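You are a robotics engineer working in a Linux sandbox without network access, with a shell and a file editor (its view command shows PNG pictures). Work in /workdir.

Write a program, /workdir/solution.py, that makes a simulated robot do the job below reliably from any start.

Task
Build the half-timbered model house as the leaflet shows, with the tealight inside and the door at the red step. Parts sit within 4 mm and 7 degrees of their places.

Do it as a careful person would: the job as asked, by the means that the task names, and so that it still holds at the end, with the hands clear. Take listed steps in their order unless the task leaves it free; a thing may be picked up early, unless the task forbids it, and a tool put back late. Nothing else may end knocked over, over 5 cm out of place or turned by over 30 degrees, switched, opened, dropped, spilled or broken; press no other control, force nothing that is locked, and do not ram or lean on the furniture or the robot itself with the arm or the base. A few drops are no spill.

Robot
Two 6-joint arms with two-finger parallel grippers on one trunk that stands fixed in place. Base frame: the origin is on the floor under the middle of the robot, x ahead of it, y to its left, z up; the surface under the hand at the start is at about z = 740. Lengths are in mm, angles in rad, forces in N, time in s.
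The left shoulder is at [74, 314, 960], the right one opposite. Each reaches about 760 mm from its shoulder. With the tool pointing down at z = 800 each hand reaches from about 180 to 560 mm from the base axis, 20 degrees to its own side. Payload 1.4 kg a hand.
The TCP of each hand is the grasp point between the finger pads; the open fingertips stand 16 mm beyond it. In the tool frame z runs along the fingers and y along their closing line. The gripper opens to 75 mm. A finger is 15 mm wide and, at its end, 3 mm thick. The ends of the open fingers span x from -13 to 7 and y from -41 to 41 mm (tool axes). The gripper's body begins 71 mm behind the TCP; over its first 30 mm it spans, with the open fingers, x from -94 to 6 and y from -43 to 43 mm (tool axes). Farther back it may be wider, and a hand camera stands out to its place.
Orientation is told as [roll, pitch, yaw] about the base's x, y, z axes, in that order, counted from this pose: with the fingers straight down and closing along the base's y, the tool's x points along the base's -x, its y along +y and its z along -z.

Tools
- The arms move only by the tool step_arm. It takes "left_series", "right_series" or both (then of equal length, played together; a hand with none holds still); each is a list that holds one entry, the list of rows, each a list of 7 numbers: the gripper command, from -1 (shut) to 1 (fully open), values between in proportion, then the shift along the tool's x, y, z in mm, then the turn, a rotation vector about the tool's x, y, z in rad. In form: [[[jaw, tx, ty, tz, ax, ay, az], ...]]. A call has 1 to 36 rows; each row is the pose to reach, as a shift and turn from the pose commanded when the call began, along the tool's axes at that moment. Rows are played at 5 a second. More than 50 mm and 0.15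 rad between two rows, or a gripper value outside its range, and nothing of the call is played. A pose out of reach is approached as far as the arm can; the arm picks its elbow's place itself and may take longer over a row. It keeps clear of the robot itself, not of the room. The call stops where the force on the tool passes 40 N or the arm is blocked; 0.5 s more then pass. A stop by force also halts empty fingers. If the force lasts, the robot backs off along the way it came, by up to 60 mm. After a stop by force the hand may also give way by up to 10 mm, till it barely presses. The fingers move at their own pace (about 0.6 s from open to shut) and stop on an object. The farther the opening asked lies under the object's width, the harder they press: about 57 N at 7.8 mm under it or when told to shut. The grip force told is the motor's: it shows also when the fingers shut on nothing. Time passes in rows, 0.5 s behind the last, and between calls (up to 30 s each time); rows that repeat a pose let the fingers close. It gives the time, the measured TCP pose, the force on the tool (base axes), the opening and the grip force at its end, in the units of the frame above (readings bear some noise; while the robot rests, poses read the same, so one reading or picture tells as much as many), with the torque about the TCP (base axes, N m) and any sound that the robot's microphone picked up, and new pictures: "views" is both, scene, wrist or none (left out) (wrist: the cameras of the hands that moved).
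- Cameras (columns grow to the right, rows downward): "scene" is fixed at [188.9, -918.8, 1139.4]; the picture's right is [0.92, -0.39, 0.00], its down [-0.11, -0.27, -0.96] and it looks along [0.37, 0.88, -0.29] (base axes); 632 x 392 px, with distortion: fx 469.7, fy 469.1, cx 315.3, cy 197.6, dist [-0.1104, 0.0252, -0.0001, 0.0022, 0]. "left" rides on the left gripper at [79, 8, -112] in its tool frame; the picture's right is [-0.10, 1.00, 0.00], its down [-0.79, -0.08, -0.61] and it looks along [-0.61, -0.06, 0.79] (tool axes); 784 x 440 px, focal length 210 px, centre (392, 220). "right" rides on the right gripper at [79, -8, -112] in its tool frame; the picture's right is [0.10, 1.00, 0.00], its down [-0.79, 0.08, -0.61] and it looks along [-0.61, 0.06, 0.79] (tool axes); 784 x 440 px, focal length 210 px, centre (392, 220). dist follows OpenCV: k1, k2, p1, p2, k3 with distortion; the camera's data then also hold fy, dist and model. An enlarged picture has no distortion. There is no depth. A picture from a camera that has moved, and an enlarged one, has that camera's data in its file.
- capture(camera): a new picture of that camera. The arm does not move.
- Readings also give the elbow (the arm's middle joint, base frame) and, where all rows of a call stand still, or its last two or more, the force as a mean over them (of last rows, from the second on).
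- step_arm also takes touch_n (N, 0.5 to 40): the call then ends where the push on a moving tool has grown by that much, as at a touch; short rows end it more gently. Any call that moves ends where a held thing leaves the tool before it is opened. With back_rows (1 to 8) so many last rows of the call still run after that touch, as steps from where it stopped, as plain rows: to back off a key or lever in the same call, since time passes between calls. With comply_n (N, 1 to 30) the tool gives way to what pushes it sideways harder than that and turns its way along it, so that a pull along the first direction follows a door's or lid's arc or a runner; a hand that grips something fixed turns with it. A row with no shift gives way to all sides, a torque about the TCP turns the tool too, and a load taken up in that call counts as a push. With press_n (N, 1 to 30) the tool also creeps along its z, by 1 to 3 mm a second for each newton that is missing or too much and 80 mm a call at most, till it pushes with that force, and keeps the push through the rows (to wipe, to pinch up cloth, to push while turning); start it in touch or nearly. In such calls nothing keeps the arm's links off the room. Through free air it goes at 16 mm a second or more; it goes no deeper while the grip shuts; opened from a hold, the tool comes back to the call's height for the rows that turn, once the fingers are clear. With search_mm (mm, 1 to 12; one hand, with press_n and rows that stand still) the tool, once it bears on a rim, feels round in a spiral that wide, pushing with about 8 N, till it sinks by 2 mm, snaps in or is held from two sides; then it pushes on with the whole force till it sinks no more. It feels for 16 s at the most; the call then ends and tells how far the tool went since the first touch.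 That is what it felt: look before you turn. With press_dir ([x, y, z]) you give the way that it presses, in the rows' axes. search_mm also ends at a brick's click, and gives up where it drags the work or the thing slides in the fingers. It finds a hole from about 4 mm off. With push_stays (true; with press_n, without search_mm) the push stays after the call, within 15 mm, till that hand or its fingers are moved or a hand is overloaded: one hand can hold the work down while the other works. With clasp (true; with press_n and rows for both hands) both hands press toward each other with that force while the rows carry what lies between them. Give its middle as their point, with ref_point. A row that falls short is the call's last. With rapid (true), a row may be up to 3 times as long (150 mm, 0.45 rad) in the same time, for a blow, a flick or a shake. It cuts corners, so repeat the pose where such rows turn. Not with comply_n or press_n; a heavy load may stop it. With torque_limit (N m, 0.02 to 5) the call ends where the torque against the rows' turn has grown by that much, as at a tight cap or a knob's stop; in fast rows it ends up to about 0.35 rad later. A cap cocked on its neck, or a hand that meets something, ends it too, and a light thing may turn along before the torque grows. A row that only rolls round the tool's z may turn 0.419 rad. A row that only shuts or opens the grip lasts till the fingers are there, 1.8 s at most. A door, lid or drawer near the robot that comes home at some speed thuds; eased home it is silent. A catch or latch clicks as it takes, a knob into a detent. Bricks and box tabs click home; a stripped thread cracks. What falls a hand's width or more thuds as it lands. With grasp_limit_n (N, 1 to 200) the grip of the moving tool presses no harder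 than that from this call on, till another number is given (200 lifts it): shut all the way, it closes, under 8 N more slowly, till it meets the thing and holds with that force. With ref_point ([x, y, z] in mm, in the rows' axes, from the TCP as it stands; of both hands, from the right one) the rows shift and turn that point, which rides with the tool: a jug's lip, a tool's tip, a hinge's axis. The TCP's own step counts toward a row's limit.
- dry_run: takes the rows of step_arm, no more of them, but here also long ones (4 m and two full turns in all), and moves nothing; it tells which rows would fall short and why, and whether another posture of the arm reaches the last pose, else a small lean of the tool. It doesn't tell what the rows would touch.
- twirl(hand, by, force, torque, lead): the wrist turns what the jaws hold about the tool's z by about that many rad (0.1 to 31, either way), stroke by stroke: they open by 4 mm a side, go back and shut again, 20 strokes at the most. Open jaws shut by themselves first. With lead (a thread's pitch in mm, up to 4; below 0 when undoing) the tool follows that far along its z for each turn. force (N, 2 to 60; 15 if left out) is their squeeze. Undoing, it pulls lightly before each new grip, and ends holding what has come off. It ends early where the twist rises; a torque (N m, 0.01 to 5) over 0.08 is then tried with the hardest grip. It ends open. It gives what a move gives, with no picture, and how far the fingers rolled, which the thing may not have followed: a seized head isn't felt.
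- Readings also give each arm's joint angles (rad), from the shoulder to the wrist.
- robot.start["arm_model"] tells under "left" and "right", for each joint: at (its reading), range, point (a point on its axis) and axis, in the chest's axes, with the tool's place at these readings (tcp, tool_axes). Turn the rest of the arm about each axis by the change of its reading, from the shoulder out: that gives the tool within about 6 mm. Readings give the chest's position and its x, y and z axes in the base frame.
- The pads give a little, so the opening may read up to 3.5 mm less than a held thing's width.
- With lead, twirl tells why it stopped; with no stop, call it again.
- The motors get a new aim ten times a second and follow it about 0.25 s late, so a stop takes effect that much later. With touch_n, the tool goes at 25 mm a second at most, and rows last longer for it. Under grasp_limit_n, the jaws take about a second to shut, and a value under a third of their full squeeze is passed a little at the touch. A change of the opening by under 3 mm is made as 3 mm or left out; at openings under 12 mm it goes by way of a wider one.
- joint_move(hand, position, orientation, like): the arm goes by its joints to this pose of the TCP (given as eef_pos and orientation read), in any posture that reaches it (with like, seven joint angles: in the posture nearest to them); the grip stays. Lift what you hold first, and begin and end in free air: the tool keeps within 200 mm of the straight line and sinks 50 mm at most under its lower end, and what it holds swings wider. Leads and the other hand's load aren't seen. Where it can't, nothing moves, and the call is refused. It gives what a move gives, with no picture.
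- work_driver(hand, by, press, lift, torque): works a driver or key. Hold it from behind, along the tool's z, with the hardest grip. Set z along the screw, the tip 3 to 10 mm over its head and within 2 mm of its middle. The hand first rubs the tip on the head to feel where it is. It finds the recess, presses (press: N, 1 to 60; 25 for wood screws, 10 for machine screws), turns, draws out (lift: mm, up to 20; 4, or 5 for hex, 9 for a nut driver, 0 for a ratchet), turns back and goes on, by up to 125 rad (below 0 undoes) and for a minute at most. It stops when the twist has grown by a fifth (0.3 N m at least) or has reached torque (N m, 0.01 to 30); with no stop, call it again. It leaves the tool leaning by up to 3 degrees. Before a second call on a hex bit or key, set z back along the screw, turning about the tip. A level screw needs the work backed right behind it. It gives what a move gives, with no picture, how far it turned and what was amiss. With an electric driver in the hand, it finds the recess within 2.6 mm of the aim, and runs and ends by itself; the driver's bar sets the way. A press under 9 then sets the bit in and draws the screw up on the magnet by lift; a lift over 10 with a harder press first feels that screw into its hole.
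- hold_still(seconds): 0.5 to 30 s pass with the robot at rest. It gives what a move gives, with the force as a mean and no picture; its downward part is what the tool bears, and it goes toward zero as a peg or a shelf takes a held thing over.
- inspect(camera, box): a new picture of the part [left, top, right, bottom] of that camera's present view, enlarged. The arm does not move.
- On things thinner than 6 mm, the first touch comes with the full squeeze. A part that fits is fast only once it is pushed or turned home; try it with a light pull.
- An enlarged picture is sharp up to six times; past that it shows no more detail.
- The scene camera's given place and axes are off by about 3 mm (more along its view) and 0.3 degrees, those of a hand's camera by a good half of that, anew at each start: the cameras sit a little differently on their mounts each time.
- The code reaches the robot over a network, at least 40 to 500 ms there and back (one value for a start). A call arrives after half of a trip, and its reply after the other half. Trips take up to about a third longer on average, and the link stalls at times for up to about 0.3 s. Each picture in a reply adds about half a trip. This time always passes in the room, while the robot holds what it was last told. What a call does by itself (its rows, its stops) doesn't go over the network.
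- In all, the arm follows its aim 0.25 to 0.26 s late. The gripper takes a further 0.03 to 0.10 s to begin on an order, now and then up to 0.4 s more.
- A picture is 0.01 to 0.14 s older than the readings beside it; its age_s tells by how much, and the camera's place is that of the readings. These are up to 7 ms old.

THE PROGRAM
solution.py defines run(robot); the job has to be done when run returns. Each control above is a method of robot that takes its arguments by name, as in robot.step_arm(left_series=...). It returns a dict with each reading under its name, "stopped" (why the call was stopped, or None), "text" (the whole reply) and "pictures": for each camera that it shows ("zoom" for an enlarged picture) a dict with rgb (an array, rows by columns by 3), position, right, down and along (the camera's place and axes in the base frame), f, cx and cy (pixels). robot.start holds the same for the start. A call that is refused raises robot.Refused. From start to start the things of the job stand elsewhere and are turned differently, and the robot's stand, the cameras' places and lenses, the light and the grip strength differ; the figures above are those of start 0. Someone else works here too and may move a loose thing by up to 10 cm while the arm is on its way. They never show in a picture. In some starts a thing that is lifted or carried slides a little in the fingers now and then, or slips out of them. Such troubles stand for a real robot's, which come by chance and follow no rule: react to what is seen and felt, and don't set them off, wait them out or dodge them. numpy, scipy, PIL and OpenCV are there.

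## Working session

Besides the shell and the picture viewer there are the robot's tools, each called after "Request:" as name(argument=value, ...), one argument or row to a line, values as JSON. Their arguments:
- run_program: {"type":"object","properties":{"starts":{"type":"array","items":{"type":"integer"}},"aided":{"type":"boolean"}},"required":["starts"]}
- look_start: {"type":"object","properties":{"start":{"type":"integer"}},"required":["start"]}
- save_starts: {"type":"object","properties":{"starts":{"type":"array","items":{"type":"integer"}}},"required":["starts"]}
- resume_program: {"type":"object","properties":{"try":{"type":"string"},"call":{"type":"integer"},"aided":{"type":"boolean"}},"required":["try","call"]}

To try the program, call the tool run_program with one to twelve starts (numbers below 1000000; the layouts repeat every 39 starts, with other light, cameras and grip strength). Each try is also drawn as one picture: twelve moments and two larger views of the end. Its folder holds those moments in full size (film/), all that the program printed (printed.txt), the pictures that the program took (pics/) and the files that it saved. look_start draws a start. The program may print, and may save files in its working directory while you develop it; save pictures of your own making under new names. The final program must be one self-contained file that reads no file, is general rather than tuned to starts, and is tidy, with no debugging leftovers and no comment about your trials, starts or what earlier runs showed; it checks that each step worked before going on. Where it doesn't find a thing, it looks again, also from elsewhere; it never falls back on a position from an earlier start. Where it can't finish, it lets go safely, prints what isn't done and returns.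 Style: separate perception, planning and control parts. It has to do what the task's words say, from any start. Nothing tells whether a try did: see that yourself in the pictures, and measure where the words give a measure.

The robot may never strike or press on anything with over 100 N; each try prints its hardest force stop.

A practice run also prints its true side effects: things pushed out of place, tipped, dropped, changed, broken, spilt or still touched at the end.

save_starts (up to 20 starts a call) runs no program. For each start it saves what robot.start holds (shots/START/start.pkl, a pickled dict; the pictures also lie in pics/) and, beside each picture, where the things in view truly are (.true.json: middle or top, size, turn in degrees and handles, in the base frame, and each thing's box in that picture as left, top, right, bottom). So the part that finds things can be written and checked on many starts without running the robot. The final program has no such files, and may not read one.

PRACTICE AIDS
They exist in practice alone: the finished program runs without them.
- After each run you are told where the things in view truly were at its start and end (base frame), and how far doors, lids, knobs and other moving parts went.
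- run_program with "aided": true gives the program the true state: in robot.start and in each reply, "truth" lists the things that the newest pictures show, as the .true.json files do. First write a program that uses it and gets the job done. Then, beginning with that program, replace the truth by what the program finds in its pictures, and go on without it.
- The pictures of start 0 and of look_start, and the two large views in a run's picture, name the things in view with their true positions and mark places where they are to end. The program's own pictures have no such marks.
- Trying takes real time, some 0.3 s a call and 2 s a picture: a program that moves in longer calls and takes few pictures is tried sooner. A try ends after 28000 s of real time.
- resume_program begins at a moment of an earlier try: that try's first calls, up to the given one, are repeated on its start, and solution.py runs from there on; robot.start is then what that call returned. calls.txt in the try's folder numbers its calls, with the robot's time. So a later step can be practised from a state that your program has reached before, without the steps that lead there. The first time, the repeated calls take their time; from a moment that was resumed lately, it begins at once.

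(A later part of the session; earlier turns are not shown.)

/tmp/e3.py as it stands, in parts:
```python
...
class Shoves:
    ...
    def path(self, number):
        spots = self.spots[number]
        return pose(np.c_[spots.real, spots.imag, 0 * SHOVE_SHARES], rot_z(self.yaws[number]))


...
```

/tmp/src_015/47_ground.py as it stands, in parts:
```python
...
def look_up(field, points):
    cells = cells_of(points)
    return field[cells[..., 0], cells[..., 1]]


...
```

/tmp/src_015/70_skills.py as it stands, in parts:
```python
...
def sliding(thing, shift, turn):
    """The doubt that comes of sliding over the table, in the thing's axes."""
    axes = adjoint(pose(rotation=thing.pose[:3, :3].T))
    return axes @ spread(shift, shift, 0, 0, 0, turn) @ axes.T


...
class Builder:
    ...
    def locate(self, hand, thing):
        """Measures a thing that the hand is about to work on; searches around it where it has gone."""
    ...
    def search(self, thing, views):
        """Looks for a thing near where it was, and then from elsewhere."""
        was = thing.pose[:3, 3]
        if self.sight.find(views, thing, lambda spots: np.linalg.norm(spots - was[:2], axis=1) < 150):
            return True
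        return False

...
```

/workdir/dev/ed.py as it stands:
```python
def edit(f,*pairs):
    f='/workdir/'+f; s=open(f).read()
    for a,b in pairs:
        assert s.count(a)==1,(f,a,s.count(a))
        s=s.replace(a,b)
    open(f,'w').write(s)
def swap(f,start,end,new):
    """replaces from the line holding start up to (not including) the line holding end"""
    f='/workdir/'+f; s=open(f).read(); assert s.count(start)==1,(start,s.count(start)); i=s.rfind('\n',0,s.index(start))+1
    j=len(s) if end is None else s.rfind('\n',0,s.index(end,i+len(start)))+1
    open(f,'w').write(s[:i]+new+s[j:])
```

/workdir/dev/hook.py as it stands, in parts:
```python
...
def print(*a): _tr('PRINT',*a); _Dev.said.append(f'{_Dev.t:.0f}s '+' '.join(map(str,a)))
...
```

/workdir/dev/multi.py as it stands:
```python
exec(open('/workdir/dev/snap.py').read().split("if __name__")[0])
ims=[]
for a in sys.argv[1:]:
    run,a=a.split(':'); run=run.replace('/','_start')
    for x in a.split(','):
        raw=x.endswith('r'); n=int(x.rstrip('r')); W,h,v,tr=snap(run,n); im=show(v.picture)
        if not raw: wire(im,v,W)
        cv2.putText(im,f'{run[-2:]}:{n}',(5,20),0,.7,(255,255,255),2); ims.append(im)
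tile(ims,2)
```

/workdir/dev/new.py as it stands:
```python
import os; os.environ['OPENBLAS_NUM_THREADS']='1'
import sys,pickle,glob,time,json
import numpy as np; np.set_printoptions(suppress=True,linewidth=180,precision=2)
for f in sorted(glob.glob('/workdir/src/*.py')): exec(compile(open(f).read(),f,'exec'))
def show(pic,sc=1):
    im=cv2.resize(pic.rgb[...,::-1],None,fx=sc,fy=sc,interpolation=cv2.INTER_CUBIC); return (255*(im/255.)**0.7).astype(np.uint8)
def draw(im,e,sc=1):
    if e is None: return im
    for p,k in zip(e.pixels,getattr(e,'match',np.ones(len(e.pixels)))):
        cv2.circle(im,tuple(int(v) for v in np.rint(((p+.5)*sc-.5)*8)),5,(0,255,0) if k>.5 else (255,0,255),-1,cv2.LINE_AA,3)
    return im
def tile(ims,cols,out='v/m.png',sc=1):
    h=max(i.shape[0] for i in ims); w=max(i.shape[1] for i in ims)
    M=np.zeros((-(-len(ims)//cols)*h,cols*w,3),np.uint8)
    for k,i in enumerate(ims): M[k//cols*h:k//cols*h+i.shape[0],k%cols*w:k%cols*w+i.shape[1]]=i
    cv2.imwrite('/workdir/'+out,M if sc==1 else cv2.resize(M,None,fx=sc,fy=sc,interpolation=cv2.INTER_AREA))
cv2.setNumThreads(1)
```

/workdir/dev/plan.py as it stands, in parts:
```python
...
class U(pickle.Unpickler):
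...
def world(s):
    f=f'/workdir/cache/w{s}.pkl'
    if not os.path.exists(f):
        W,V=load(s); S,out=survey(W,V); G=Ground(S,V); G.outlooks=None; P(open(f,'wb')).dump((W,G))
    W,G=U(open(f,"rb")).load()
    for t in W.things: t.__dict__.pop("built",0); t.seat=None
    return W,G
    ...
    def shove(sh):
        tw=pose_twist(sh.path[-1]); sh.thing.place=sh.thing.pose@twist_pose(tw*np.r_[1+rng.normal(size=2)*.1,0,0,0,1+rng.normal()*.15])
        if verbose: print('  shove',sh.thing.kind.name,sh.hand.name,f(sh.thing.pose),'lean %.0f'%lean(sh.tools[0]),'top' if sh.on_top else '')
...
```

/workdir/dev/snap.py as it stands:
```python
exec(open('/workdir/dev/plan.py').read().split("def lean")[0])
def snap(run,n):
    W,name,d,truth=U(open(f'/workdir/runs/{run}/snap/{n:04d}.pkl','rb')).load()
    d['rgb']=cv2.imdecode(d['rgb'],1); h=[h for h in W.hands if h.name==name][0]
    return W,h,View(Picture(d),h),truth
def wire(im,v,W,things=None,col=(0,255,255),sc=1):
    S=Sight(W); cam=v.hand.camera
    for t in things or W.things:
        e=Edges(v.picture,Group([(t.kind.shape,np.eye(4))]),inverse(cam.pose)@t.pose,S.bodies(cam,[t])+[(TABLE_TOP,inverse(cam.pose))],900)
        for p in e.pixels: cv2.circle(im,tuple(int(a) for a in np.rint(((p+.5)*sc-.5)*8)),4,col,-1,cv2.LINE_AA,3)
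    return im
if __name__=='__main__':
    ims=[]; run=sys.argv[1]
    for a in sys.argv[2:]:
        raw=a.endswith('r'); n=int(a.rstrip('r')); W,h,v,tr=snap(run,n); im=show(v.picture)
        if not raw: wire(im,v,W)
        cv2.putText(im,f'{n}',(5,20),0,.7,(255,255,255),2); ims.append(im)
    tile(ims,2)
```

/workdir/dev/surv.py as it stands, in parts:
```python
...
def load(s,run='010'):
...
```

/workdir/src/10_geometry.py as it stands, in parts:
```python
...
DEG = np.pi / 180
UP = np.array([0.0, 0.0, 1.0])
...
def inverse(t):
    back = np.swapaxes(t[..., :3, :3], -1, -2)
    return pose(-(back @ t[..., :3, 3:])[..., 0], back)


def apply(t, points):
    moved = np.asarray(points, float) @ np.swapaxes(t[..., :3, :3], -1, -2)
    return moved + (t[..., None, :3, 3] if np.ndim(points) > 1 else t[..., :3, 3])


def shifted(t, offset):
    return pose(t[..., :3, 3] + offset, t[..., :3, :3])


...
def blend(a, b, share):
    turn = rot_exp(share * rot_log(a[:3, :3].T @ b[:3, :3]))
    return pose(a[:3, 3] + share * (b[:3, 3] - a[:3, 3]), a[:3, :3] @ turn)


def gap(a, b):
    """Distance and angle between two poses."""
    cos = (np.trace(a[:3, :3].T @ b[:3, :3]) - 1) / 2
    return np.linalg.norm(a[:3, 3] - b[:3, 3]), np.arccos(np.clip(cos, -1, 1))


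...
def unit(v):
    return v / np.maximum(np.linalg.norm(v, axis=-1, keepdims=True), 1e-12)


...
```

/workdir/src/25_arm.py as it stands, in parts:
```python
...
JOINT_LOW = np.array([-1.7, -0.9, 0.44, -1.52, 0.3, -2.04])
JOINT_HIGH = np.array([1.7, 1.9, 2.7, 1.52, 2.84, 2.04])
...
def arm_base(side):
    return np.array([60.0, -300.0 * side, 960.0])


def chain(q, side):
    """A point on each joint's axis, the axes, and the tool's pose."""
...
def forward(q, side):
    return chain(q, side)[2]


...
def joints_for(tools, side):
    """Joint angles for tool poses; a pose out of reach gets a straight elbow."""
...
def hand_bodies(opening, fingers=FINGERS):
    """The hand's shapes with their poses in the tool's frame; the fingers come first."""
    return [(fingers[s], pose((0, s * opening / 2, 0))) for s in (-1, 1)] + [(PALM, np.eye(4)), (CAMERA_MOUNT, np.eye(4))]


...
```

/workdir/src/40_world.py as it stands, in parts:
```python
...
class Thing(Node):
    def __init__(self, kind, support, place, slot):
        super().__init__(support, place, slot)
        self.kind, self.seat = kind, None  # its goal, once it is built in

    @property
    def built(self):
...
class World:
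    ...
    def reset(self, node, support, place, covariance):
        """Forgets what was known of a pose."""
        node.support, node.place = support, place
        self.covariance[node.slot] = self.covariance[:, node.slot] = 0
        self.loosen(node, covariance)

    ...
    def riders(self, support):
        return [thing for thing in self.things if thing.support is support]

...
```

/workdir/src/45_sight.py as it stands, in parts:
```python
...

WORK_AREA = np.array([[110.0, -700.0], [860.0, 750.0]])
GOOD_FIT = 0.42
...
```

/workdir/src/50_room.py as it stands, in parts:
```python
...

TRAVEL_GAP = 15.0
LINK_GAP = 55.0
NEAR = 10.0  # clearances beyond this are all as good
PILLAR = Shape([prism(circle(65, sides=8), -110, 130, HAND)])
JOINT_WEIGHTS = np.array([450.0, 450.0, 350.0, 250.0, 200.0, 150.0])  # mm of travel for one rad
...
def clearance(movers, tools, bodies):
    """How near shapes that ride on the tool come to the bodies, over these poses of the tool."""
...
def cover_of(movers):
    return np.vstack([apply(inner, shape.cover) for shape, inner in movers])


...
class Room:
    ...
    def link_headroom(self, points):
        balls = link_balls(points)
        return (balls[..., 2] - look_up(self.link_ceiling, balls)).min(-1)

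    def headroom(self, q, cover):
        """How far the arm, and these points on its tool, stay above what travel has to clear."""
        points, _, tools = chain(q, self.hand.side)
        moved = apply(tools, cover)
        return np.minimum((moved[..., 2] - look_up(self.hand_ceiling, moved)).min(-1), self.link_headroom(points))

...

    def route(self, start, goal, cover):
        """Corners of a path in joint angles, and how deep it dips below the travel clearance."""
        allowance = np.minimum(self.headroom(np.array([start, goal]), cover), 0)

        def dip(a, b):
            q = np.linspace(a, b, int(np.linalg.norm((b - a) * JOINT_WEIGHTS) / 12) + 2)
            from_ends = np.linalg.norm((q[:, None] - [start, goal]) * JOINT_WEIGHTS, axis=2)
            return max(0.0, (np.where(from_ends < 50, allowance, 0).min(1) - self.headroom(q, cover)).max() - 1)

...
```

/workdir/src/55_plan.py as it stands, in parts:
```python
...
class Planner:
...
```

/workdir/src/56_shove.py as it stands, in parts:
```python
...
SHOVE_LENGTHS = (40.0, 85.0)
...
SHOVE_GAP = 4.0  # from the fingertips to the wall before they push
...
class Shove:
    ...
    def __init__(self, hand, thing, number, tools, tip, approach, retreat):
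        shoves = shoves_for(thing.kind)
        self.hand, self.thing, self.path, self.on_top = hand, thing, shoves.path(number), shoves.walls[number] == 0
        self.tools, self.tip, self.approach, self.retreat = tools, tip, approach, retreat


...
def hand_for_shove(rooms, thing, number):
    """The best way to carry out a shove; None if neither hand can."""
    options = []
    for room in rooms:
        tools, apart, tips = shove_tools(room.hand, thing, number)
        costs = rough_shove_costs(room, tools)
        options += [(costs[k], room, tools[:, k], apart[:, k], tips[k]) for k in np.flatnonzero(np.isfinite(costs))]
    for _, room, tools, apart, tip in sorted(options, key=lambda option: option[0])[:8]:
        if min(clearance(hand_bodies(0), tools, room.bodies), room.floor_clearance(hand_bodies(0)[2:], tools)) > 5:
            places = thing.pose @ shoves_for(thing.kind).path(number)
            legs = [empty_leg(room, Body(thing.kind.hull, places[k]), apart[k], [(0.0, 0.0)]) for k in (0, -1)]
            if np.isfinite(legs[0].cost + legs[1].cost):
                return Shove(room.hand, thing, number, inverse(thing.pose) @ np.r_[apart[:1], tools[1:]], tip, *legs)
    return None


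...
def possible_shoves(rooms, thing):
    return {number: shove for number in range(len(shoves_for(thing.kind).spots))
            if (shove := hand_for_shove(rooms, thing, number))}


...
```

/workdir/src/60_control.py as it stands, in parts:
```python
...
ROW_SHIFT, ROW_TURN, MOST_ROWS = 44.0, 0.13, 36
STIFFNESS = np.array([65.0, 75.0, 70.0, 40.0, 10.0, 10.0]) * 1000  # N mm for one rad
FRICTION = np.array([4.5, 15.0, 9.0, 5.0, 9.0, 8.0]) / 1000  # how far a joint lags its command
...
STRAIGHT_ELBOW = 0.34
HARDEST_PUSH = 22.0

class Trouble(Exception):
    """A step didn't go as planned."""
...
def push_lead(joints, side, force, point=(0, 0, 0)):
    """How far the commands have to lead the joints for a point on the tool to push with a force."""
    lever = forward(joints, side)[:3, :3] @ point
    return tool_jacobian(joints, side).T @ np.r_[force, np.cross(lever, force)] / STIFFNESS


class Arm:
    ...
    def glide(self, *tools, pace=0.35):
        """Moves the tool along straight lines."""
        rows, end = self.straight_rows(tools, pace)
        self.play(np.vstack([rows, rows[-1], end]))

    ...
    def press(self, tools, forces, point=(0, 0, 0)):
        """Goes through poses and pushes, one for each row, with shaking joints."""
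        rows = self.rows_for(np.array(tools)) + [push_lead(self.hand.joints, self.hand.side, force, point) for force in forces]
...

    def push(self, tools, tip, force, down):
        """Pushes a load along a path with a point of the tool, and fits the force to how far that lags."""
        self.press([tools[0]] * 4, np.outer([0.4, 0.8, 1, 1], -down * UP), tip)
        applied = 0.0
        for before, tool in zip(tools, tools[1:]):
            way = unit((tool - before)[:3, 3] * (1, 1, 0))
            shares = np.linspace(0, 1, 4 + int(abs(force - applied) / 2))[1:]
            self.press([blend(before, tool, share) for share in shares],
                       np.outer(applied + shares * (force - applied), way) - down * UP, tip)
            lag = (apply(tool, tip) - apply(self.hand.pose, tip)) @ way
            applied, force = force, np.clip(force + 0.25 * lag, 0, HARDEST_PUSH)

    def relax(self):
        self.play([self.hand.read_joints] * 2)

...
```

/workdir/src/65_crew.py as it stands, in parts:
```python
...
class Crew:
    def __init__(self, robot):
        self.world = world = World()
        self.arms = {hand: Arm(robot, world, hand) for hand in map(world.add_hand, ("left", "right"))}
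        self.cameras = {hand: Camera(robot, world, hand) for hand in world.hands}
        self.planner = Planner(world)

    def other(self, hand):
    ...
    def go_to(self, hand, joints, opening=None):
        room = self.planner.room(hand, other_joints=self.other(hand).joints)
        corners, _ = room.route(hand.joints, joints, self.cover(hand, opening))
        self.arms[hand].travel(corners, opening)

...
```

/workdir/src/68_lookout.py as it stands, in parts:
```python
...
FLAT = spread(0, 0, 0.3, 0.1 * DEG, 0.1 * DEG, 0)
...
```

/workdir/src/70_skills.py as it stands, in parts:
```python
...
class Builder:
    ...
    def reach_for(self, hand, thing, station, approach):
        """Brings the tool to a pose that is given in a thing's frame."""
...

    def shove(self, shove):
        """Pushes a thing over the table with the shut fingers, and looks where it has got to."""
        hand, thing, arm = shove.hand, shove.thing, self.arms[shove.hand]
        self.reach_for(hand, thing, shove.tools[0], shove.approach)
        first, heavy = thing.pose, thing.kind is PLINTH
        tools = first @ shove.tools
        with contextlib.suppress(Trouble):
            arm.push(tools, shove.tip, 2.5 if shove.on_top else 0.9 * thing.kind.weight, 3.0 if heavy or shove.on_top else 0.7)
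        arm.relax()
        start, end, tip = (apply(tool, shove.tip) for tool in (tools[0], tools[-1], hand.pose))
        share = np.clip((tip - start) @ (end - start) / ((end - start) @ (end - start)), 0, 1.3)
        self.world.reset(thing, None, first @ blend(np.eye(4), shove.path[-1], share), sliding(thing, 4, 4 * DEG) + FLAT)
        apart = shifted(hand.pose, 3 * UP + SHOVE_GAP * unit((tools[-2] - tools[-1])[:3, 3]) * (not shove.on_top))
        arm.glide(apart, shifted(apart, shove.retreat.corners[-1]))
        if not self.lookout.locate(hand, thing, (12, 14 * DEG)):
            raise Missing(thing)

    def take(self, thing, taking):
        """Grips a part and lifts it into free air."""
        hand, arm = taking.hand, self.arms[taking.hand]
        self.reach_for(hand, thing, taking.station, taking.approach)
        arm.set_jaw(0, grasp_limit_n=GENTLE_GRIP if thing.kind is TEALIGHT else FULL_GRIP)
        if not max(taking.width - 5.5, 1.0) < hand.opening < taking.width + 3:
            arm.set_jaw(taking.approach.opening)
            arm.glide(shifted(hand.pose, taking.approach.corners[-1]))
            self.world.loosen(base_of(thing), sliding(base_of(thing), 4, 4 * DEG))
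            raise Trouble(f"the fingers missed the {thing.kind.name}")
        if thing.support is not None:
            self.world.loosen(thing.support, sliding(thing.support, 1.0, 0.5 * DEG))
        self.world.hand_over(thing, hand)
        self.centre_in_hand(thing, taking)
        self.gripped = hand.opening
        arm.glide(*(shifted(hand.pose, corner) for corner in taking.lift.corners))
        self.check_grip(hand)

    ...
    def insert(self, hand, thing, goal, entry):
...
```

View /workdir/runs/016_start33/film.png

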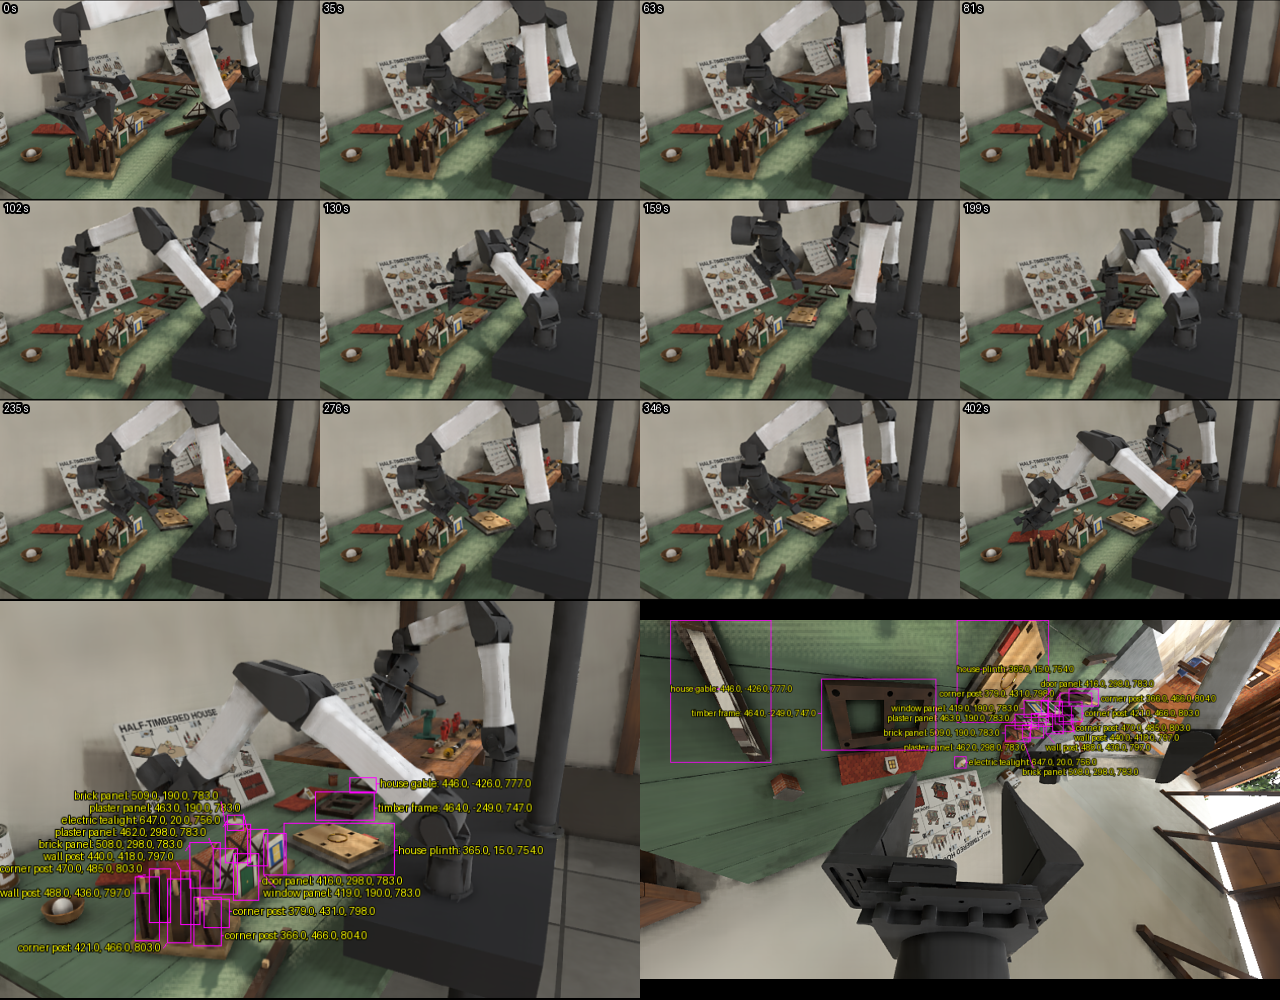

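```bash
cd /workdir; cat dev/plan.py dev/all.sh; grep -c "ROUTE DIP" runs/016*/trace.txt; grep -h "ROUTE DIP" runs/016*/trace.txt runs/015*/trace.txt | awk '{print $NF}' | sort -n | tr '\n' ' '
```

```text
exec(open('/workdir/dev/surv.py').read().split("if __name__")[0])
KINDS={k.name:k for k in globals().values() if isinstance(k,Kind)}
class P(pickle.Pickler):
    def persistent_id(s,o): return o.name if isinstance(o,Kind) else '#'+o.__name__ if isinstance(o,type) and o.__module__==Kind.__module__ else None
class U(pickle.Unpickler):
    def persistent_load(s,n): return globals()[n[1:]] if n[0]=='#' else KINDS[n]
def world(s):
    f=f'/workdir/cache/w{s}.pkl'
    if not os.path.exists(f):
        W,V=load(s); S,out=survey(W,V); G=Ground(S,V); G.outlooks=None; P(open(f,'wb')).dump((W,G))
    W,G=U(open(f,"rb")).load()
    for t in W.things: t.__dict__.pop("built",0); t.seat=None
    return W,G
def lean(T): return np.arccos(-T[2,2])/DEG
def dry(s,verbose=True):
    W,G=world(s); PL=Planner(W); PL.ground=G; plinth=W.things[0]; t0=time.time()
    for h in W.hands: PL.waiting[h]=np.array([-.8,0,1.4,1.4,1.57,0])
    f=lambda p:'(%d,%d,%d)'%(p[0,3],p[1,3],yaw_of(p)/DEG); p0=plinth.pose; rng=np.random.default_rng(s); acts=''
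    def shove(sh):
        tw=pose_twist(sh.path[-1]); sh.thing.place=sh.thing.pose@twist_pose(tw*np.r_[1+rng.normal(size=2)*.1,0,0,0,1+rng.normal()*.15])
        if verbose: print('  shove',sh.thing.kind.name,sh.hand.name,f(sh.thing.pose),'lean %.0f'%lean(sh.tools[0]),'top' if sh.on_top else '')
    for _ in range(14):
        mv,site=plan_site(PL,plinth)
        if verbose: print('site',f(site),f'{time.time()-t0:.1f}')
        if mv is None: break
        if isinstance(mv,Shove): shove(mv); acts+=mv.hand.name[0]
        else: mv.thing.place=mv.setting.goal.place; acts+='['+mv.thing.kind.name[:2]+']'
    txt=f'{s}: {f(p0)}->{f(plinth.pose)} {acts} {time.time()-t0:.0f}s |'
    for h in W.hands:
        q=waiting_joints(PL.room(h),plinth.pose); PL.waiting[h]=q; W.take_readings(h,q,75)
        if verbose: print(q,h.pose[:3,3],h.camera.pose[:3,3])
    bad=0
    for step in LEAFLET:
        for kind in dict.fromkeys(k for k,_ in step):
            goals=[Goal(plinth,pl,kind.depth,True) for k,pl in step if k is kind]
            for tries in range(3*len(goals)+3):
                things=[t for t in W.things if t.kind is kind and not t.built]
                if not things or not goals: break
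                t1=time.time(); tr=PL.next_transfer(things,goals); thing=tr and tr.thing
                if tr is None or tr.taking.cost>5:
                    sh=next(filter(None,(plan_fetch(PL,t) for t in (things if tr is None else [thing]))),None)
                    if sh: shove(sh); txt+=f" {kind.name[:2]}-{'top' if sh.on_top else 'shove'}"; continue
                if tr is None:
                    if verbose:
                        P(open(f'/tmp/fail{s}.pkl','wb')).dump((W,G,[PL.waiting[h] for h in W.hands],W.things.index(things[0]),goals[0].place))
                        for t in things:
                            for tk in PL.takings(t):
                                ok=np.flatnonzero(np.isfinite(tk.costs)); good=[k for k in ok[:80] if np.isfinite(tk.check(k).cost)]
                                print('  FAIL',kind.name,f(t.pose),tk.room.hand.name,'rough',len(ok),'approach',sum(np.isfinite(x.approach.cost) for x in tk.checked.values()),'good',[(int(k),round(tk.costs[k],1)) for k in good][:6],end=' ')
                                for g in goals:
                                    S=Settings(tk.room,kind,g); ok=np.argwhere(np.isfinite(S.costs))[:80]; good=[int(k) for u,k in ok if np.isfinite(S.check(u,k).cost)]
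                                    print('set',len(ok),sum(np.isfinite(x.entry.cost) for x in S.checked.values()),good[:8],end=' ')
                                print()
                    txt+=f' **{kind.name} {[f(t.pose) for t in things]}**'; bad+=1
                    for t,g in zip(things,goals): t.support,t.place,t.seat=plinth,g.place,g
                    break
                tk,st=tr.taking,tr.setting; h=tk.hand
                a=joints_for(shifted(thing.pose@tk.station,tk.approach.corners[-1]),h.side)
                r1,d1=PL.room(h).route(h.joints,a,cover_of(hand_bodies(tk.approach.opening)))
                b=joints_for(shifted(thing.pose@tk.station,tk.lift.corners[-1]),h.side); c=joints_for(shifted(st.goal.pose@tk.grip,st.entry.corners[-1]),h.side)
                r2,d2=PL.room(h,[thing]).route(b,c,cover_of(hand_bodies(tk.width)+[(kind.hull,inverse(tk.grip))]))
                slack=gap(tk.grip,tk.station)[1]/DEG
                if verbose: print(f'{kind.name:14s}{h.name:6s}{f(thing.pose):18s}-> {f(st.goal.pose):18s} cost {tk.cost:.1f}+{st.cost:.1f} lean {lean(thing.pose@tk.station):.0f}/{lean(st.goal.pose@tk.grip):.0f} slack {slack:.0f} routes {len(r1)},{len(r2)} dip {d1:.0f},{d2:.0f} {time.time()-t1:.1f}s', '' if st.goal.final else 'REST')
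                txt+=f" {kind.name[:2]}{'' if st.goal.final else '>'}{h.name[0].upper()}{tr.cost:.0f}"+(f'~{slack:.0f}' if slack>1 else '')+(f'!{max(d1,d2):.0f}' if max(d1,d2)>3 else '')
                thing.support,thing.place=st.goal.support,st.goal.place
                W.take_readings(h,joints_for(shifted(st.goal.pose@tk.grip,st.retreat.corners[-1]),h.side),75)
                if st.goal.final: thing.seat=st.goal; goals=[g for g in goals if gap(g.place,st.goal.place)[0]>1]
    print(txt,f'{time.time()-t0:.0f}s',flush=True)
if __name__=='__main__':
    for s in sys.argv[1:]: s=="-" or dry(int(s),len(sys.argv)==2)
#!/bin/bash
# dev/all.sh N...: planning dry runs, only the notable items
cd /workdir; a=(); b=(); i=0; for s in "$@"; do ((i++%2)) && b+=($s) || a+=($s); done
(python3 dev/plan.py ${a[@]} - > /tmp/pa.txt 2>&1 & python3 dev/plan.py ${b[@]} - > /tmp/pb.txt 2>&1; wait)
cat /tmp/pa.txt /tmp/pb.txt | sort -n | sed -E 's/ [a-z]{2}[LR][0-3]( |$)/ /g;s/ [a-z]{2}[LR][0-3]( |$)/ /g;s/ [a-z]{2}[LR][0-3]( |$)/ /g;s/ [0-9.]+s \|/ |/' | cut -c1-220
runs/016_start10/trace.txt:0
runs/016_start26/trace.txt:0
runs/016_start27/trace.txt:0
runs/016_start28/trace.txt:0
runs/016_start29/trace.txt:0
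runs/016_start3/trace.txt:0
runs/016_start30/trace.txt:0
runs/016_start31/trace.txt:0
runs/016_start32/trace.txt:1
runs/016_start33/trace.txt:1
runs/016_start34/trace.txt:0
runs/016_start9/trace.txt:0
0 0.08267311591714588 8.274803590521401 41 
```

```bash
cd /workdir; cat > /tmp/rt.py <<'E'
exec(open('/workdir/dev/snap.py').read().split("if __name__")[0])
W,h,v,tr=snap('016_start33',37)
W0,G=U(open('runs/016_start33/world.pkl','rb')).load()
C=pickle.load(open('runs/016_start33/calls.pkl','rb'))
PL=Planner(W); PL.ground=G
a=C[33]['true']; b=h.joints; print(a,b,[c['n'] for c in C[33:37]],[c['name'] for c in C[33:37]])
other=[x for x in W.hands if x is not h][0]
room=PL.room(h,other_joints=other.joints)
held=W.riders(h)[0]
cover=cover_of(hand_bodies(h.opening)+[(held.kind.hull,held.place)]); print(len(cover))
q=np.linspace(a,b,15); print(room.headroom(q,cover).round())
print(room.link_headroom(chain(q,h.side)[0]).round())
t=time.time(); c,d=room.route(a,b,cover); print(d,time.time()-t); print(np.array(c))
pickle.dump((a,b,cover,room.heights,h.side),open('/tmp/case33.pkl','wb'))
for x in (a,b): 
    T=forward(x,h.side); m=apply(T,cover); k=(m[:,2]-look_up(room.hand_ceiling,m)).argmin(); print(T[:3,3],m[k],look_up(room.hand_ceiling,m[k]))
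im=np.uint8(np.clip((room.hand_ceiling-740)*0.7,0,255))[60:240,100:380]; cv2.imwrite('v/m.png',cv2.resize(im,None,fx=3,fy=3,interpolation=0))
E
python3 /tmp/rt.py
```

```text
[ 1.    0.57  1.91  0.65  1.57 -1.03] [-0.91  0.4   2.21  0.52  1.57  0.9 ] [34, 35, 36, 37] ['step_arm', 'step_arm', 'step_arm', 'inspect']
462
[   5.    5.    4.    4.  -12.  -77.  -77.  -78.  -78. -118. -118.  -94.  -18.    0.   -0.]
[55. 55. 55. 55. 55. 55. 55. 55. 55. 34. 34. 33. 55. 55. 55.]
43.051663150992454 1.1656174659729004
[[ 1.    0.57  1.91  0.65  1.57 -1.03]
 [ 0.98  0.44  2.    0.41  1.56 -0.98]
 [-0.9   0.05  2.09  0.43  1.64  0.76]
 [-0.91  0.4   2.21  0.52  1.57  0.9 ]]
[275.91  36.37 785.89] [300.5  101.58 760.21] 755.0
[254.18 493.13 780.16] [264.15 424.11 754.61] 755.0
```

View /workdir/v/m.png

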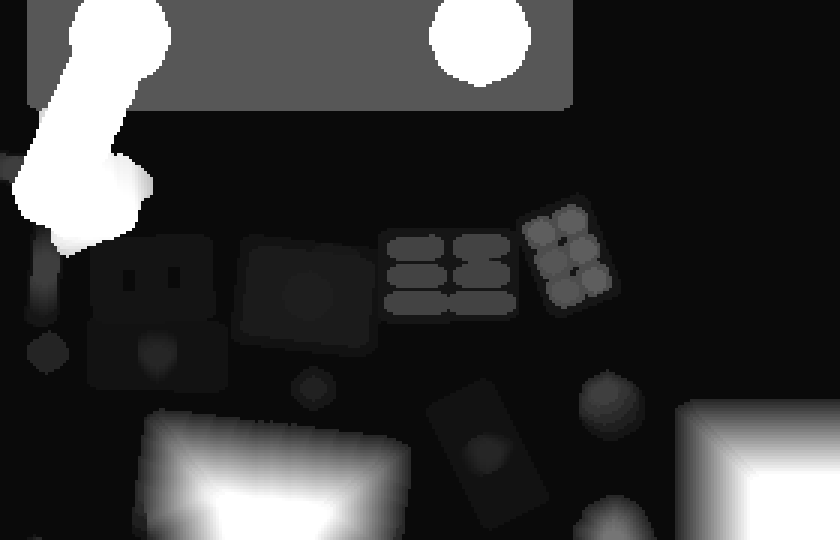

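```bash
cd /workdir; cat > /tmp/res.py <<'E'
import sys,pickle,glob,re
sys.path.insert(0,'dev')
from new import *
K=np.array([76,80,70,10.5,10,10])*1000
for run in sorted(glob.glob('runs/016*'))[:9]:
    calls=pickle.load(open(f'{run}/calls.pkl','rb'))
    for h in ('left','right'):
        sd=1 if h=='right' else -1; R=[];L=[]
        for c in calls:
            if c.get('side')==h and c['name']=='step_arm' and 'press' not in c:
                rows=np.array(c['args'][h+'_series'][0])
                if len(rows)>=8 and (np.diff(rows[-8:,3])[1:]*np.diff(rows[-8:,3])[:-1]<0).all():
                    R.append((c['command']-c['read'])*1000); L.append(push_lead(c['read'],sd,UP)*STIFFNESS/K*1000)
        if len(R)>3:
            R=np.array(R);L=np.array(L); print(run[-2:],h[0],len(R),'mean',R.mean(0).round(1),'sd',R.std(0).round(1),'1N up',L.mean(0).round(0))
E
python3 /tmp/res.py
```

```text
10 l 9 mean [  2.8 -17.1  19.8 -11.1  -1.6   5.1] sd [ 1.3 13.  25.4 14.8  2.3  3.9] 1N up [ 0. -7. -5. -8.  2.  0.]
10 r 5 mean [-0.7  0.5 -2.8  0.4  0.1 -1.4] sd [0.9 2.9 4.7 3.2 1.2 2. ] 1N up [ 0. -5. -3.  2. -3. -0.]
26 r 19 mean [-0.2  0.4  2.  -2.  -1.7 -0.5] sd [1.4 4.6 9.1 7.2 2.3 1.7] 1N up [ 0. -6. -4. -3. -1.  0.]
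28 l 23 mean [-0.5 -2.  -0.8 -1.1 -0.8 -0.9] sd [1.5 3.3 5.3 3.7 2.  2.2] 1N up [ 0. -6. -4. -4.  3. -1.]
28 r 6 mean [ 5.6 -5.   8.5 -5.3 -4.1  5.4] sd [ 4.6  8.5 20.7  9.7  3.3  7. ] 1N up [ 0. -6. -3. -1.  1. -1.]
29 l 6 mean [-0.1 -2.   1.6 -1.7 -1.7  1. ] sd [2.1 2.7 3.8 2.  1.4 1.6] 1N up [ 0. -6. -3. -2.  4. -1.]
t3 l 5 mean [ 0.5 -1.7 -1.4 -0.7 -1.4  0.4] sd [1.9 1.8 5.8 3.8 2.  1.7] 1N up [ 0. -6. -4. -3.  3. -0.]
30 l 6 mean [ 0.4 -2.2  4.2 -1.7 -1.2  0.3] sd [ 1.3  5.6 14.7  8.9  2.1  1. ] 1N up [  0.  -8.  -6. -15.  -1.   1.]
31 r 6 mean [-1.1  0.1 -5.8 -2.6 -3.9  5.5] sd [1.  3.9 2.8 3.6 1.8 2.8] 1N up [  0.  -7.  -5. -11.  -1.   2.]
32 l 9 mean [  1.4   3.8 -43.1  22.1  -9.1   7. ] sd [ 4.8 11.1 25.2 17.6  2.7  9.1] 1N up [ 0. -6. -4. -5. -4.  1.]
32 r 24 mean [ 0.1 -1.5 -1.6 -0.2 -0.3 -0.3] sd [1.8 3.4 8.5 5.8 1.8 2. ] 1N up [ 0. -7. -4. -4.  1. -0.]
```

```bash
cd /workdir; grep -E "SHOVE|PRINT|SEARCH|FOUND" runs/016_start10/trace.txt | cut -c1-130 | tail -22;  grep -E "SHOVE|PRINT|SEARCH|FOUND" runs/016_start31/trace.txt | cut -c1-130 | tail -14; ls runs/016_start10/snap | tr '\n' ' '
```

```text
 149.2 c73  SHOVE plinth left (399,-122,740 y-65) -> (351,-143,740 y-43) lean 0 
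 187.2 c90  SHOVED (357,-145,740 y-47) off [6 -2] -4
 187.2 c90  SHOVE plinth right (357,-145,740 y-47) -> (383,-127,740 y-40) lean 0 
 223.0 c106 SHOVED (381,-126,741 y-39) off [-3 0] 0
 223.0 c106 SHOVE plinth right (381,-126,741 y-39) -> (334,-85,741 y-21) lean 0 
 255.4 c122 PRINT Setback: the plinth isn't where it was.
 255.4 c122 SEARCH plinth (327,-79,741 y-18)
 255.4 c124 FOUND plinth (366,-102,740 y-30) up [-0.0 -0.0 1.0]
 255.4 c124 SHOVE roof half left (777,172,745 y37) -> (747,147,745 y42) lean 40 top
 271.1 c127 PRINT Setback: the roof half isn't where it was.
 271.1 c127 SEARCH roof half (777,172,745 y37)
 271.1 c129 FOUND roof half (776,212,745 y127) up [-0.0 -0.0 1.0]
 271.1 c129 SHOVE roof half left (776,212,745 y127) -> (698,238,745 y135) lean 40 top
 284.2 c132 PRINT Setback: the roof half isn't where it was.
 284.2 c132 SEARCH roof half (776,212,745 y127)
 284.2 c134 FOUND roof half (859,205,745 y37) up [0.0 -0.0 1.0]
 284.2 c134 SHOVE roof half left (859,205,745 y37) -> (798,151,745 y47) lean 62 top
 313.8 c150 PRINT Setback: the roof half isn't where it was.
 313.8 c150 SEARCH roof half (804,157,745 y46)
 313.8 c152 FOUND roof half (844,196,745 y41) up [-0.0 -0.0 1.0]
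 313.8 c152 SHOVE roof half left (844,196,745 y41) -> (806,190,745 y38) lean 60 top
 347.1 c169 SHOVED (830,191,745 y41) off [24 1] 3
  11.6 c10  SHOVE plinth left (462,-17,740 y0) -> (385,-39,740 y9) lean 20 
  48.4 c25  SHOVED (415,-27,740 y1) off [30 12] -9
  48.4 c25  SHOVE plinth right (415,-27,740 y1) -> (339,-6,740 y-9) lean 0 
  87.0 c42  SHOVED (342,-3,740 y-1) off [4 3] 8
  87.0 c42  SHOVE roof half left (668,262,745 y-113) -> (606,275,745 y-91) lean 40 
 130.0 c58  SHOVED (614,269,745 y-76) off [9 -6] 16
 130.0 c58  SHOVE chimney right (735,-473,740 y139) -> (763,-461,740 y86) lean 50 
 162.0 c75  PRINT Setback: the chimney isn't where it was.
 162.0 c75  SEARCH chimney (760,-462,740 y86)
 162.0 c77  FOUND chimney (744,-477,740 y44) up [-0.0 -0.0 1.0]
 162.0 c77  SHOVE chimney right (744,-477,740 y44) -> (773,-468,740 y-9) lean 50 
 189.0 c93  PRINT Setback: the chimney isn't where it was.
 189.0 c93  SEARCH chimney (775,-470,740 y-10)
 189.0 c95  FOUND chimney (761,-486,740 y45) up [-0.0 -0.0 1.0]
0003.pkl 0006.pkl 0008.pkl 0010.pkl 0013.pkl 0015.pkl 0026.pkl 0029.pkl 0031.pkl 0043.pkl 0045.pkl 0047.pkl 0058.pkl 0061.pkl 0063.pkl 0073.pkl 0076.pkl 0078.pkl 0090.pkl 0093.pkl 0095.pkl 0106.pkl 0108.pkl 0110.pkl 0122.pkl 0123.pkl 0124.pkl 0127.pkl 0128.pkl 0129.pkl 0132.pkl 0133.pkl 0134.pkl 0136.pkl 0138.pkl 0150.pkl 0151.pkl 0152.pkl 0155.pkl 0157.pkl 0169.pkl 
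```

```bash
cd /workdir; python3 dev/multi.py 016/10:127,128,132,133; python3 - <<'E'
import pickle
C=pickle.load(open('/workdir/runs/016_start10/calls.pkl','rb'))
for c in C:
    t=[x for x in c['reply'].get('truth',[]) if 'roof' in x['name']]
    if t and c['n']>100: print(c['n'],[(x['centre'],x['yaw']) for x in t])
E
```

```text
(no output)
```

View /workdir/v/m.png

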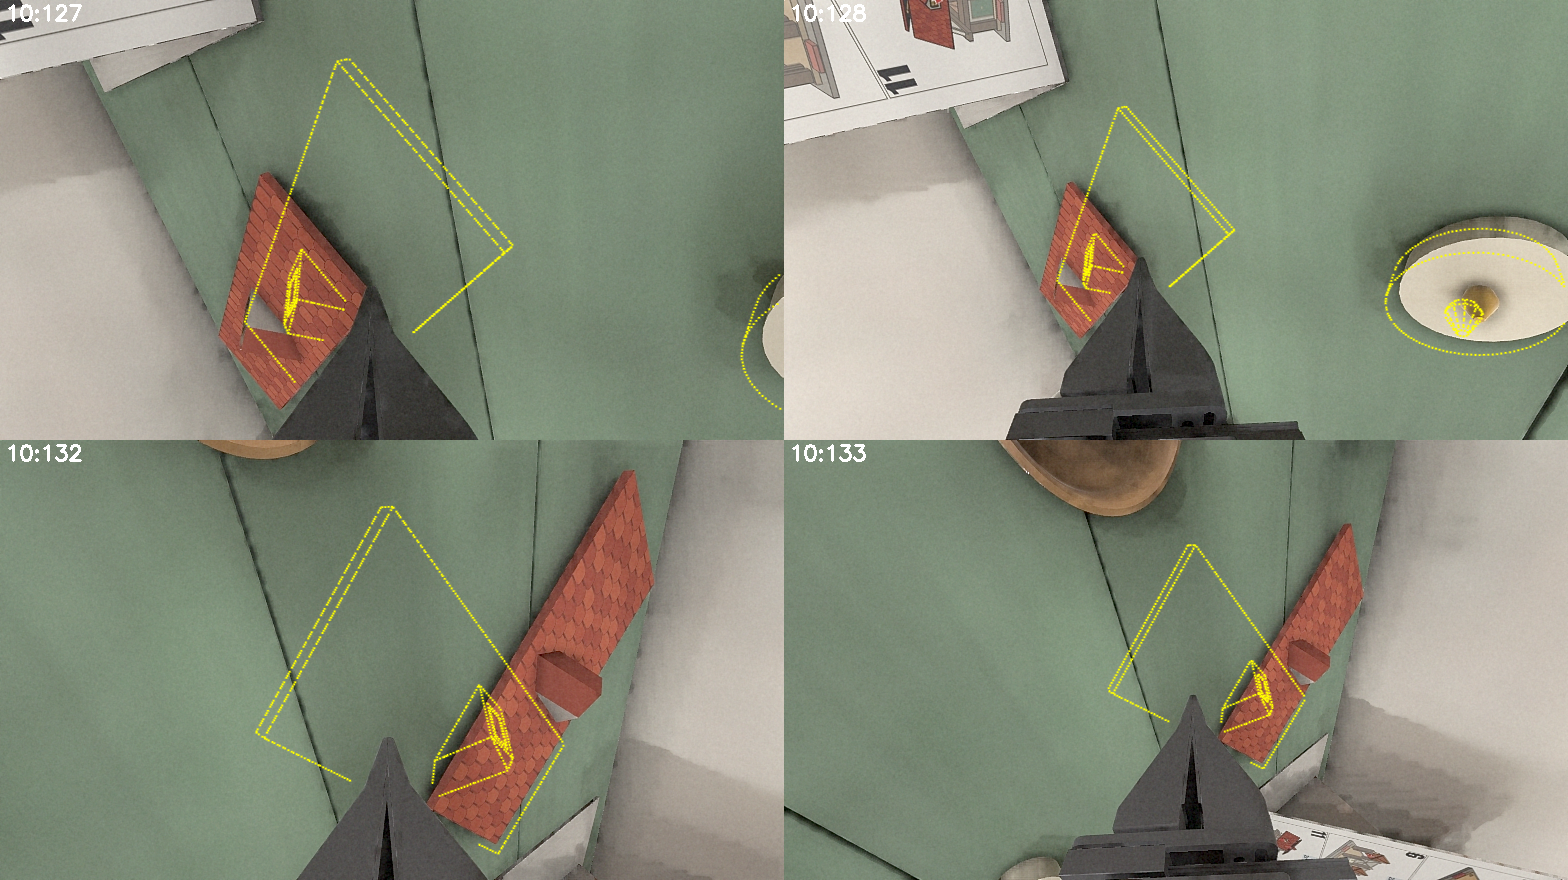

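```bash
cd /workdir; cat dev/ed.py; cat > /tmp/e1.py <<'E'
exec(open('dev/ed.py').read())
s=open('src/50_room.py').read()
s=s[:s.index("    def route(self")]+'''    def stopovers(self, start, goal, rng):
        """Postures through which a route may lead: some over each of its ends, and some at random."""
        side, nodes = self.hand.side, []
        for end in (start, goal):
            tool = forward(end, side)
            outward = unit((tool[:3, 3] - arm_base(side)) * (1, 1, 0))
            offsets = [UP * rise + outward * reach for rise in (40, 90, 150, 220) for reach in (0, -0.7 * rise, 0.5 * rise)]
            nodes += list(joints_for(shifted(tool, offsets), side)) + list(end - np.outer((0.12, 0.3, 0.5), np.eye(6)[1]))
        shares = np.clip(rng.uniform(-0.4, 1.4, (120, 1)), 0, 1)
        jitter = rng.normal(size=(120, 6)) * [0.15, 0.2, 0.3, 0.3, 0.15, 0.2] + [0, -0.45, 0.1, 0.05, 0, 0]
        nodes = np.vstack([nodes, start + shares * (goal - start) + jitter * rng.uniform(0.4, 1.5, (120, 1))])
        return np.clip(nodes, JOINT_LOW + 0.1, JOINT_HIGH - 0.1)

    def route(self, start, goal, cover, rng):
        """Corners of a path in joint angles, and how deep it dips below the travel clearance."""
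        ends = np.array([start, goal])
        allowance = np.minimum(self.headroom(ends, cover), 0)

        def dips(a, b):
            """How far a straight piece lies under the clearance that it needs, and under the one it should have."""
            for spacing in (45, 12):
                q = np.linspace(a, b, int(np.linalg.norm((b - a) * JOINT_WEIGHTS) / spacing) + 3)
                from_ends = np.linalg.norm((q[:, None] - ends) * JOINT_WEIGHTS, axis=2)
                wanted = [np.where(from_ends < 50, allowance, 0).min(1) - 1, np.minimum(0.2 * from_ends.min(1) - 6, SPARE_GAP)]
                lack = np.maximum(wanted - self.headroom(q, cover), 0).max(1)
                if lack[0] > 0:
                    break
            return lack

        if dips(start, goal).max() < 3:
            return [start, goal], 0.0
        nodes = self.stopovers(start, goal, rng)
        nodes = np.vstack([ends, nodes[self.headroom(nodes, cover) > 8][:60]])
        lengths = np.linalg.norm((nodes[:, None] - nodes) * JOINT_WEIGHTS, axis=2) + 30
        known = {}
        while True:
            previous = dijkstra(lengths, indices=1, return_predecessors=True)[1]
            path = [0]
            while path[-1] != 1:
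                path.append(previous[path[-1]])
            edges = [tuple(sorted(edge)) for edge in zip(path, path[1:])]
            fresh = [edge for edge in edges if edge not in known]
            if not fresh:
                return list(nodes[path]), max(known[edge][0] for edge in edges)
            for i, j in fresh:
                known[i, j] = dips(nodes[i], nodes[j])
                lengths[i, j] = lengths[j, i] = lengths[i, j] + known[i, j] @ (400, 8)
'''
open('src/50_room.py','w').write(s)
edit('src/50_room.py',("TRAVEL_GAP = 15.0\n","TRAVEL_GAP = 15.0\nSPARE_GAP = 22.0  # on top of that, where it costs no long detour\n"))
edit('src/45_sight.py',("[860.0, 750.0]","[950.0, 800.0]"))
edit('src/60_control.py',("[65.0, 75.0, 70.0, 40.0, 10.0, 10.0]","[76.0, 80.0, 70.0, 10.5, 10.0, 10.0]"))
edit('src/65_crew.py',('''        corners, _ = room.route(hand.joints, joints, self.cover(hand, opening))
''','''        corners, dip = room.route(hand.joints, joints, self.cover(hand, opening), self.rng)
        if dip > TRAVEL_GAP / 2:
            raise Trouble(f"the {hand.name} arm has no clear way")
'''),("        self.planner = Planner(world)\n","        self.planner, self.rng = Planner(world), np.random.default_rng(0)\n"))
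edit('dev/plan.py',("cover_of(hand_bodies(tk.approach.opening)))","cover_of(hand_bodies(tk.approach.opening)),rng)"),("[(kind.hull,inverse(tk.grip))]))\n","[(kind.hull,inverse(tk.grip))]),rng)\n"))
E
python3 /tmp/e1.py; sed -i 's/room.route(a,b,cover)/room.route(a,b,cover,np.random.default_rng(0))/' /tmp/rt.py; python3 /tmp/rt.py | tail -8
```

```text
def edit(f,*pairs):
    f='/workdir/'+f; s=open(f).read()
    for a,b in pairs:
        assert s.count(a)==1,(f,a,s.count(a))
        s=s.replace(a,b)
    open(f,'w').write(s)
def swap(f,start,end,new):
    """replaces from the line holding start up to (not including) the line holding end"""
    f='/workdir/'+f; s=open(f).read(); assert s.count(start)==1,(start,s.count(start)); i=s.rfind('\n',0,s.index(start))+1
    j=len(s) if end is None else s.rfind('\n',0,s.index(end,i+len(start)))+1
    open(f,'w').write(s[:i]+new+s[j:])
0.0 0.3494253158569336
[[ 1.    0.57  1.91  0.65  1.57 -1.03]
 [ 1.    0.45  1.91  0.65  1.57 -1.03]
 [-0.35  0.05  1.9   0.84  1.51  0.54]
 [-0.8   0.06  2.06  0.71  1.61  0.63]
 [-0.91  0.4   2.21  0.52  1.57  0.9 ]]
[275.91  36.37 785.89] [300.5  101.58 760.21] 755.0
[254.18 493.13 780.16] [264.15 424.11 754.61] 755.0
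```

```bash
cd /workdir; cat > /tmp/e2.py <<'E'
exec(open('dev/ed.py').read())
edit('src/56_shove.py',('''        self.hand, self.thing, self.path, self.on_top = hand, thing, shoves.path(number), shoves.walls[number] == 0
''','''        self.hand, self.thing, self.contact = hand, thing, number // len(SHOVE_LENGTHS)
        self.path, self.on_top = shoves.path(number), shoves.walls[number] == 0
'''),('''            if (shove := hand_for_shove(rooms, thing, number))}''','''            if (shove := hand_for_shove(rooms, thing, number))}'''),
('''    for room in rooms:
        tools, apart''','''    for room in (each for each in rooms if (each.hand, number // len(SHOVE_LENGTHS)) not in thing.futile):
        tools, apart'''))
edit('src/40_world.py',('''        self.kind, self.seat = kind, None  # its goal, once it is built in
''','''        self.kind, self.seat = kind, None  # its goal, once it is built in
        self.futile = set()  # the shoves that hardly moved it
'''))
swap('src/60_control.py','    def push(self','    def relax','''    def push(self, tools, tip, force, down):
        """Pushes a load along a path with a point of the tool, and fits the force to how far that lags."""
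        self.press([blend(self.hand.pose, tools[0], share) for share in (0.3, 0.6, 0.9, 1, 1)],
                   np.outer([0, 0.2, 0.5, 0.8, 1], -down * UP), tip)
        applied = 0.0
        for before, tool in zip(tools, tools[1:]):
            way = unit((tool - before)[:3, 3] * (1, 1, 0))
            shares = np.linspace(0, 1, 4 + int(abs(force - applied) / 2))[1:]
            self.press([blend(before, tool, share) for share in shares],
                       np.outer(applied + shares * (force - applied), way) - down * UP, tip)
            lag = (apply(tool, tip) - apply(self.hand.pose, tip)) @ way
            applied, force = force, np.clip(force + 0.08 * np.clip(lag, -15, 15), 0, HARDEST_PUSH)

''')
edit('src/60_control.py',("HARDEST_PUSH = 22.0","HARDEST_PUSH = 14.0"))
swap('src/70_skills.py','    def shove(self','    def take(self','''    def shove(self, shove):
        """Pushes a thing over the table with the shut fingers, and looks where it has got to."""
        hand, thing, arm = shove.hand, shove.thing, self.arms[shove.hand]
        self.reach_for(hand, thing, shifted(shove.tools[0], 5 * UP), shove.approach)
        first = thing.pose
        tools = first @ shove.tools
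        with contextlib.suppress(Trouble):
            arm.push(tools, shove.tip, *((2.0, 3.0) if shove.on_top else (0.6 * thing.kind.weight, min(0.5 + thing.kind.weight, 1.5))))
        arm.relax()
        start, end, tip = (apply(tool, shove.tip) for tool in (tools[0], tools[-1], hand.pose))
        share = np.clip((tip - start) @ (end - start) / ((end - start) @ (end - start)), 0, 1.3)
        self.world.reset(thing, None, first @ blend(np.eye(4), shove.path[-1], share), sliding(thing, 4, 4 * DEG) + FLAT)
        apart = shifted(hand.pose, 3 * UP + SHOVE_GAP * unit((tools[-2] - tools[-1])[:3, 3]) * (not shove.on_top))
        arm.glide(apart, shifted(apart, shove.retreat.corners[-1]))
        if not self.lookout.locate(hand, thing, (12, 14 * DEG)):
            self.lookout.search(thing)
        if gap(thing.pose, first)[0] < 0.2 * gap(shove.path[-1], np.eye(4))[0]:
            thing.futile.add((hand, shove.contact))

''')
edit('dev/plan.py',('t.seat=None','t.seat=None; t.futile=set()'))
E
python3 /tmp/e2.py; ./build.sh dev/hook.py; timeout 550 python3 dev/mock.py 18 2>&1 | tail -3; grep -E "PRINT|DIP" mock/18/trace.txt | head
```

```text
built 16 t 960 pics 202 cpu 224 o build the ridge beam in. | 956s Setback: there is no way to build the ridge beam in. | 956s Setback: there is no way to build the ridge beam in. | 956s Setback: there is no way to build the ridge beam in. | 956s Setback: there is no way to build the ridge beam in. | 960s Not built in: ridge beam, roof half, roof half, chimney.
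truly on plinth: 16
 769.4 c457 PRINT Setback: the timber frame doesn't go into its place.
 828.8 c498 PRINT Setback: the timber frame doesn't go into its place.
 956.2 c573 PRINT Setback: there is no way to build the ridge beam in.
 956.2 c573 PRINT Setback: there is no way to build the ridge beam in.
 956.2 c573 PRINT Setback: there is no way to build the ridge beam in.
 956.2 c573 PRINT Setback: there is no way to build the ridge beam in.
 956.2 c573 PRINT Setback: there is no way to build the ridge beam in.
 956.2 c573 PRINT Setback: there is no way to build the ridge beam in.
 956.2 c573 PRINT Setback: there is no way to build the ridge beam in.
 956.2 c573 PRINT Setback: there is no way to build the ridge beam in.
```

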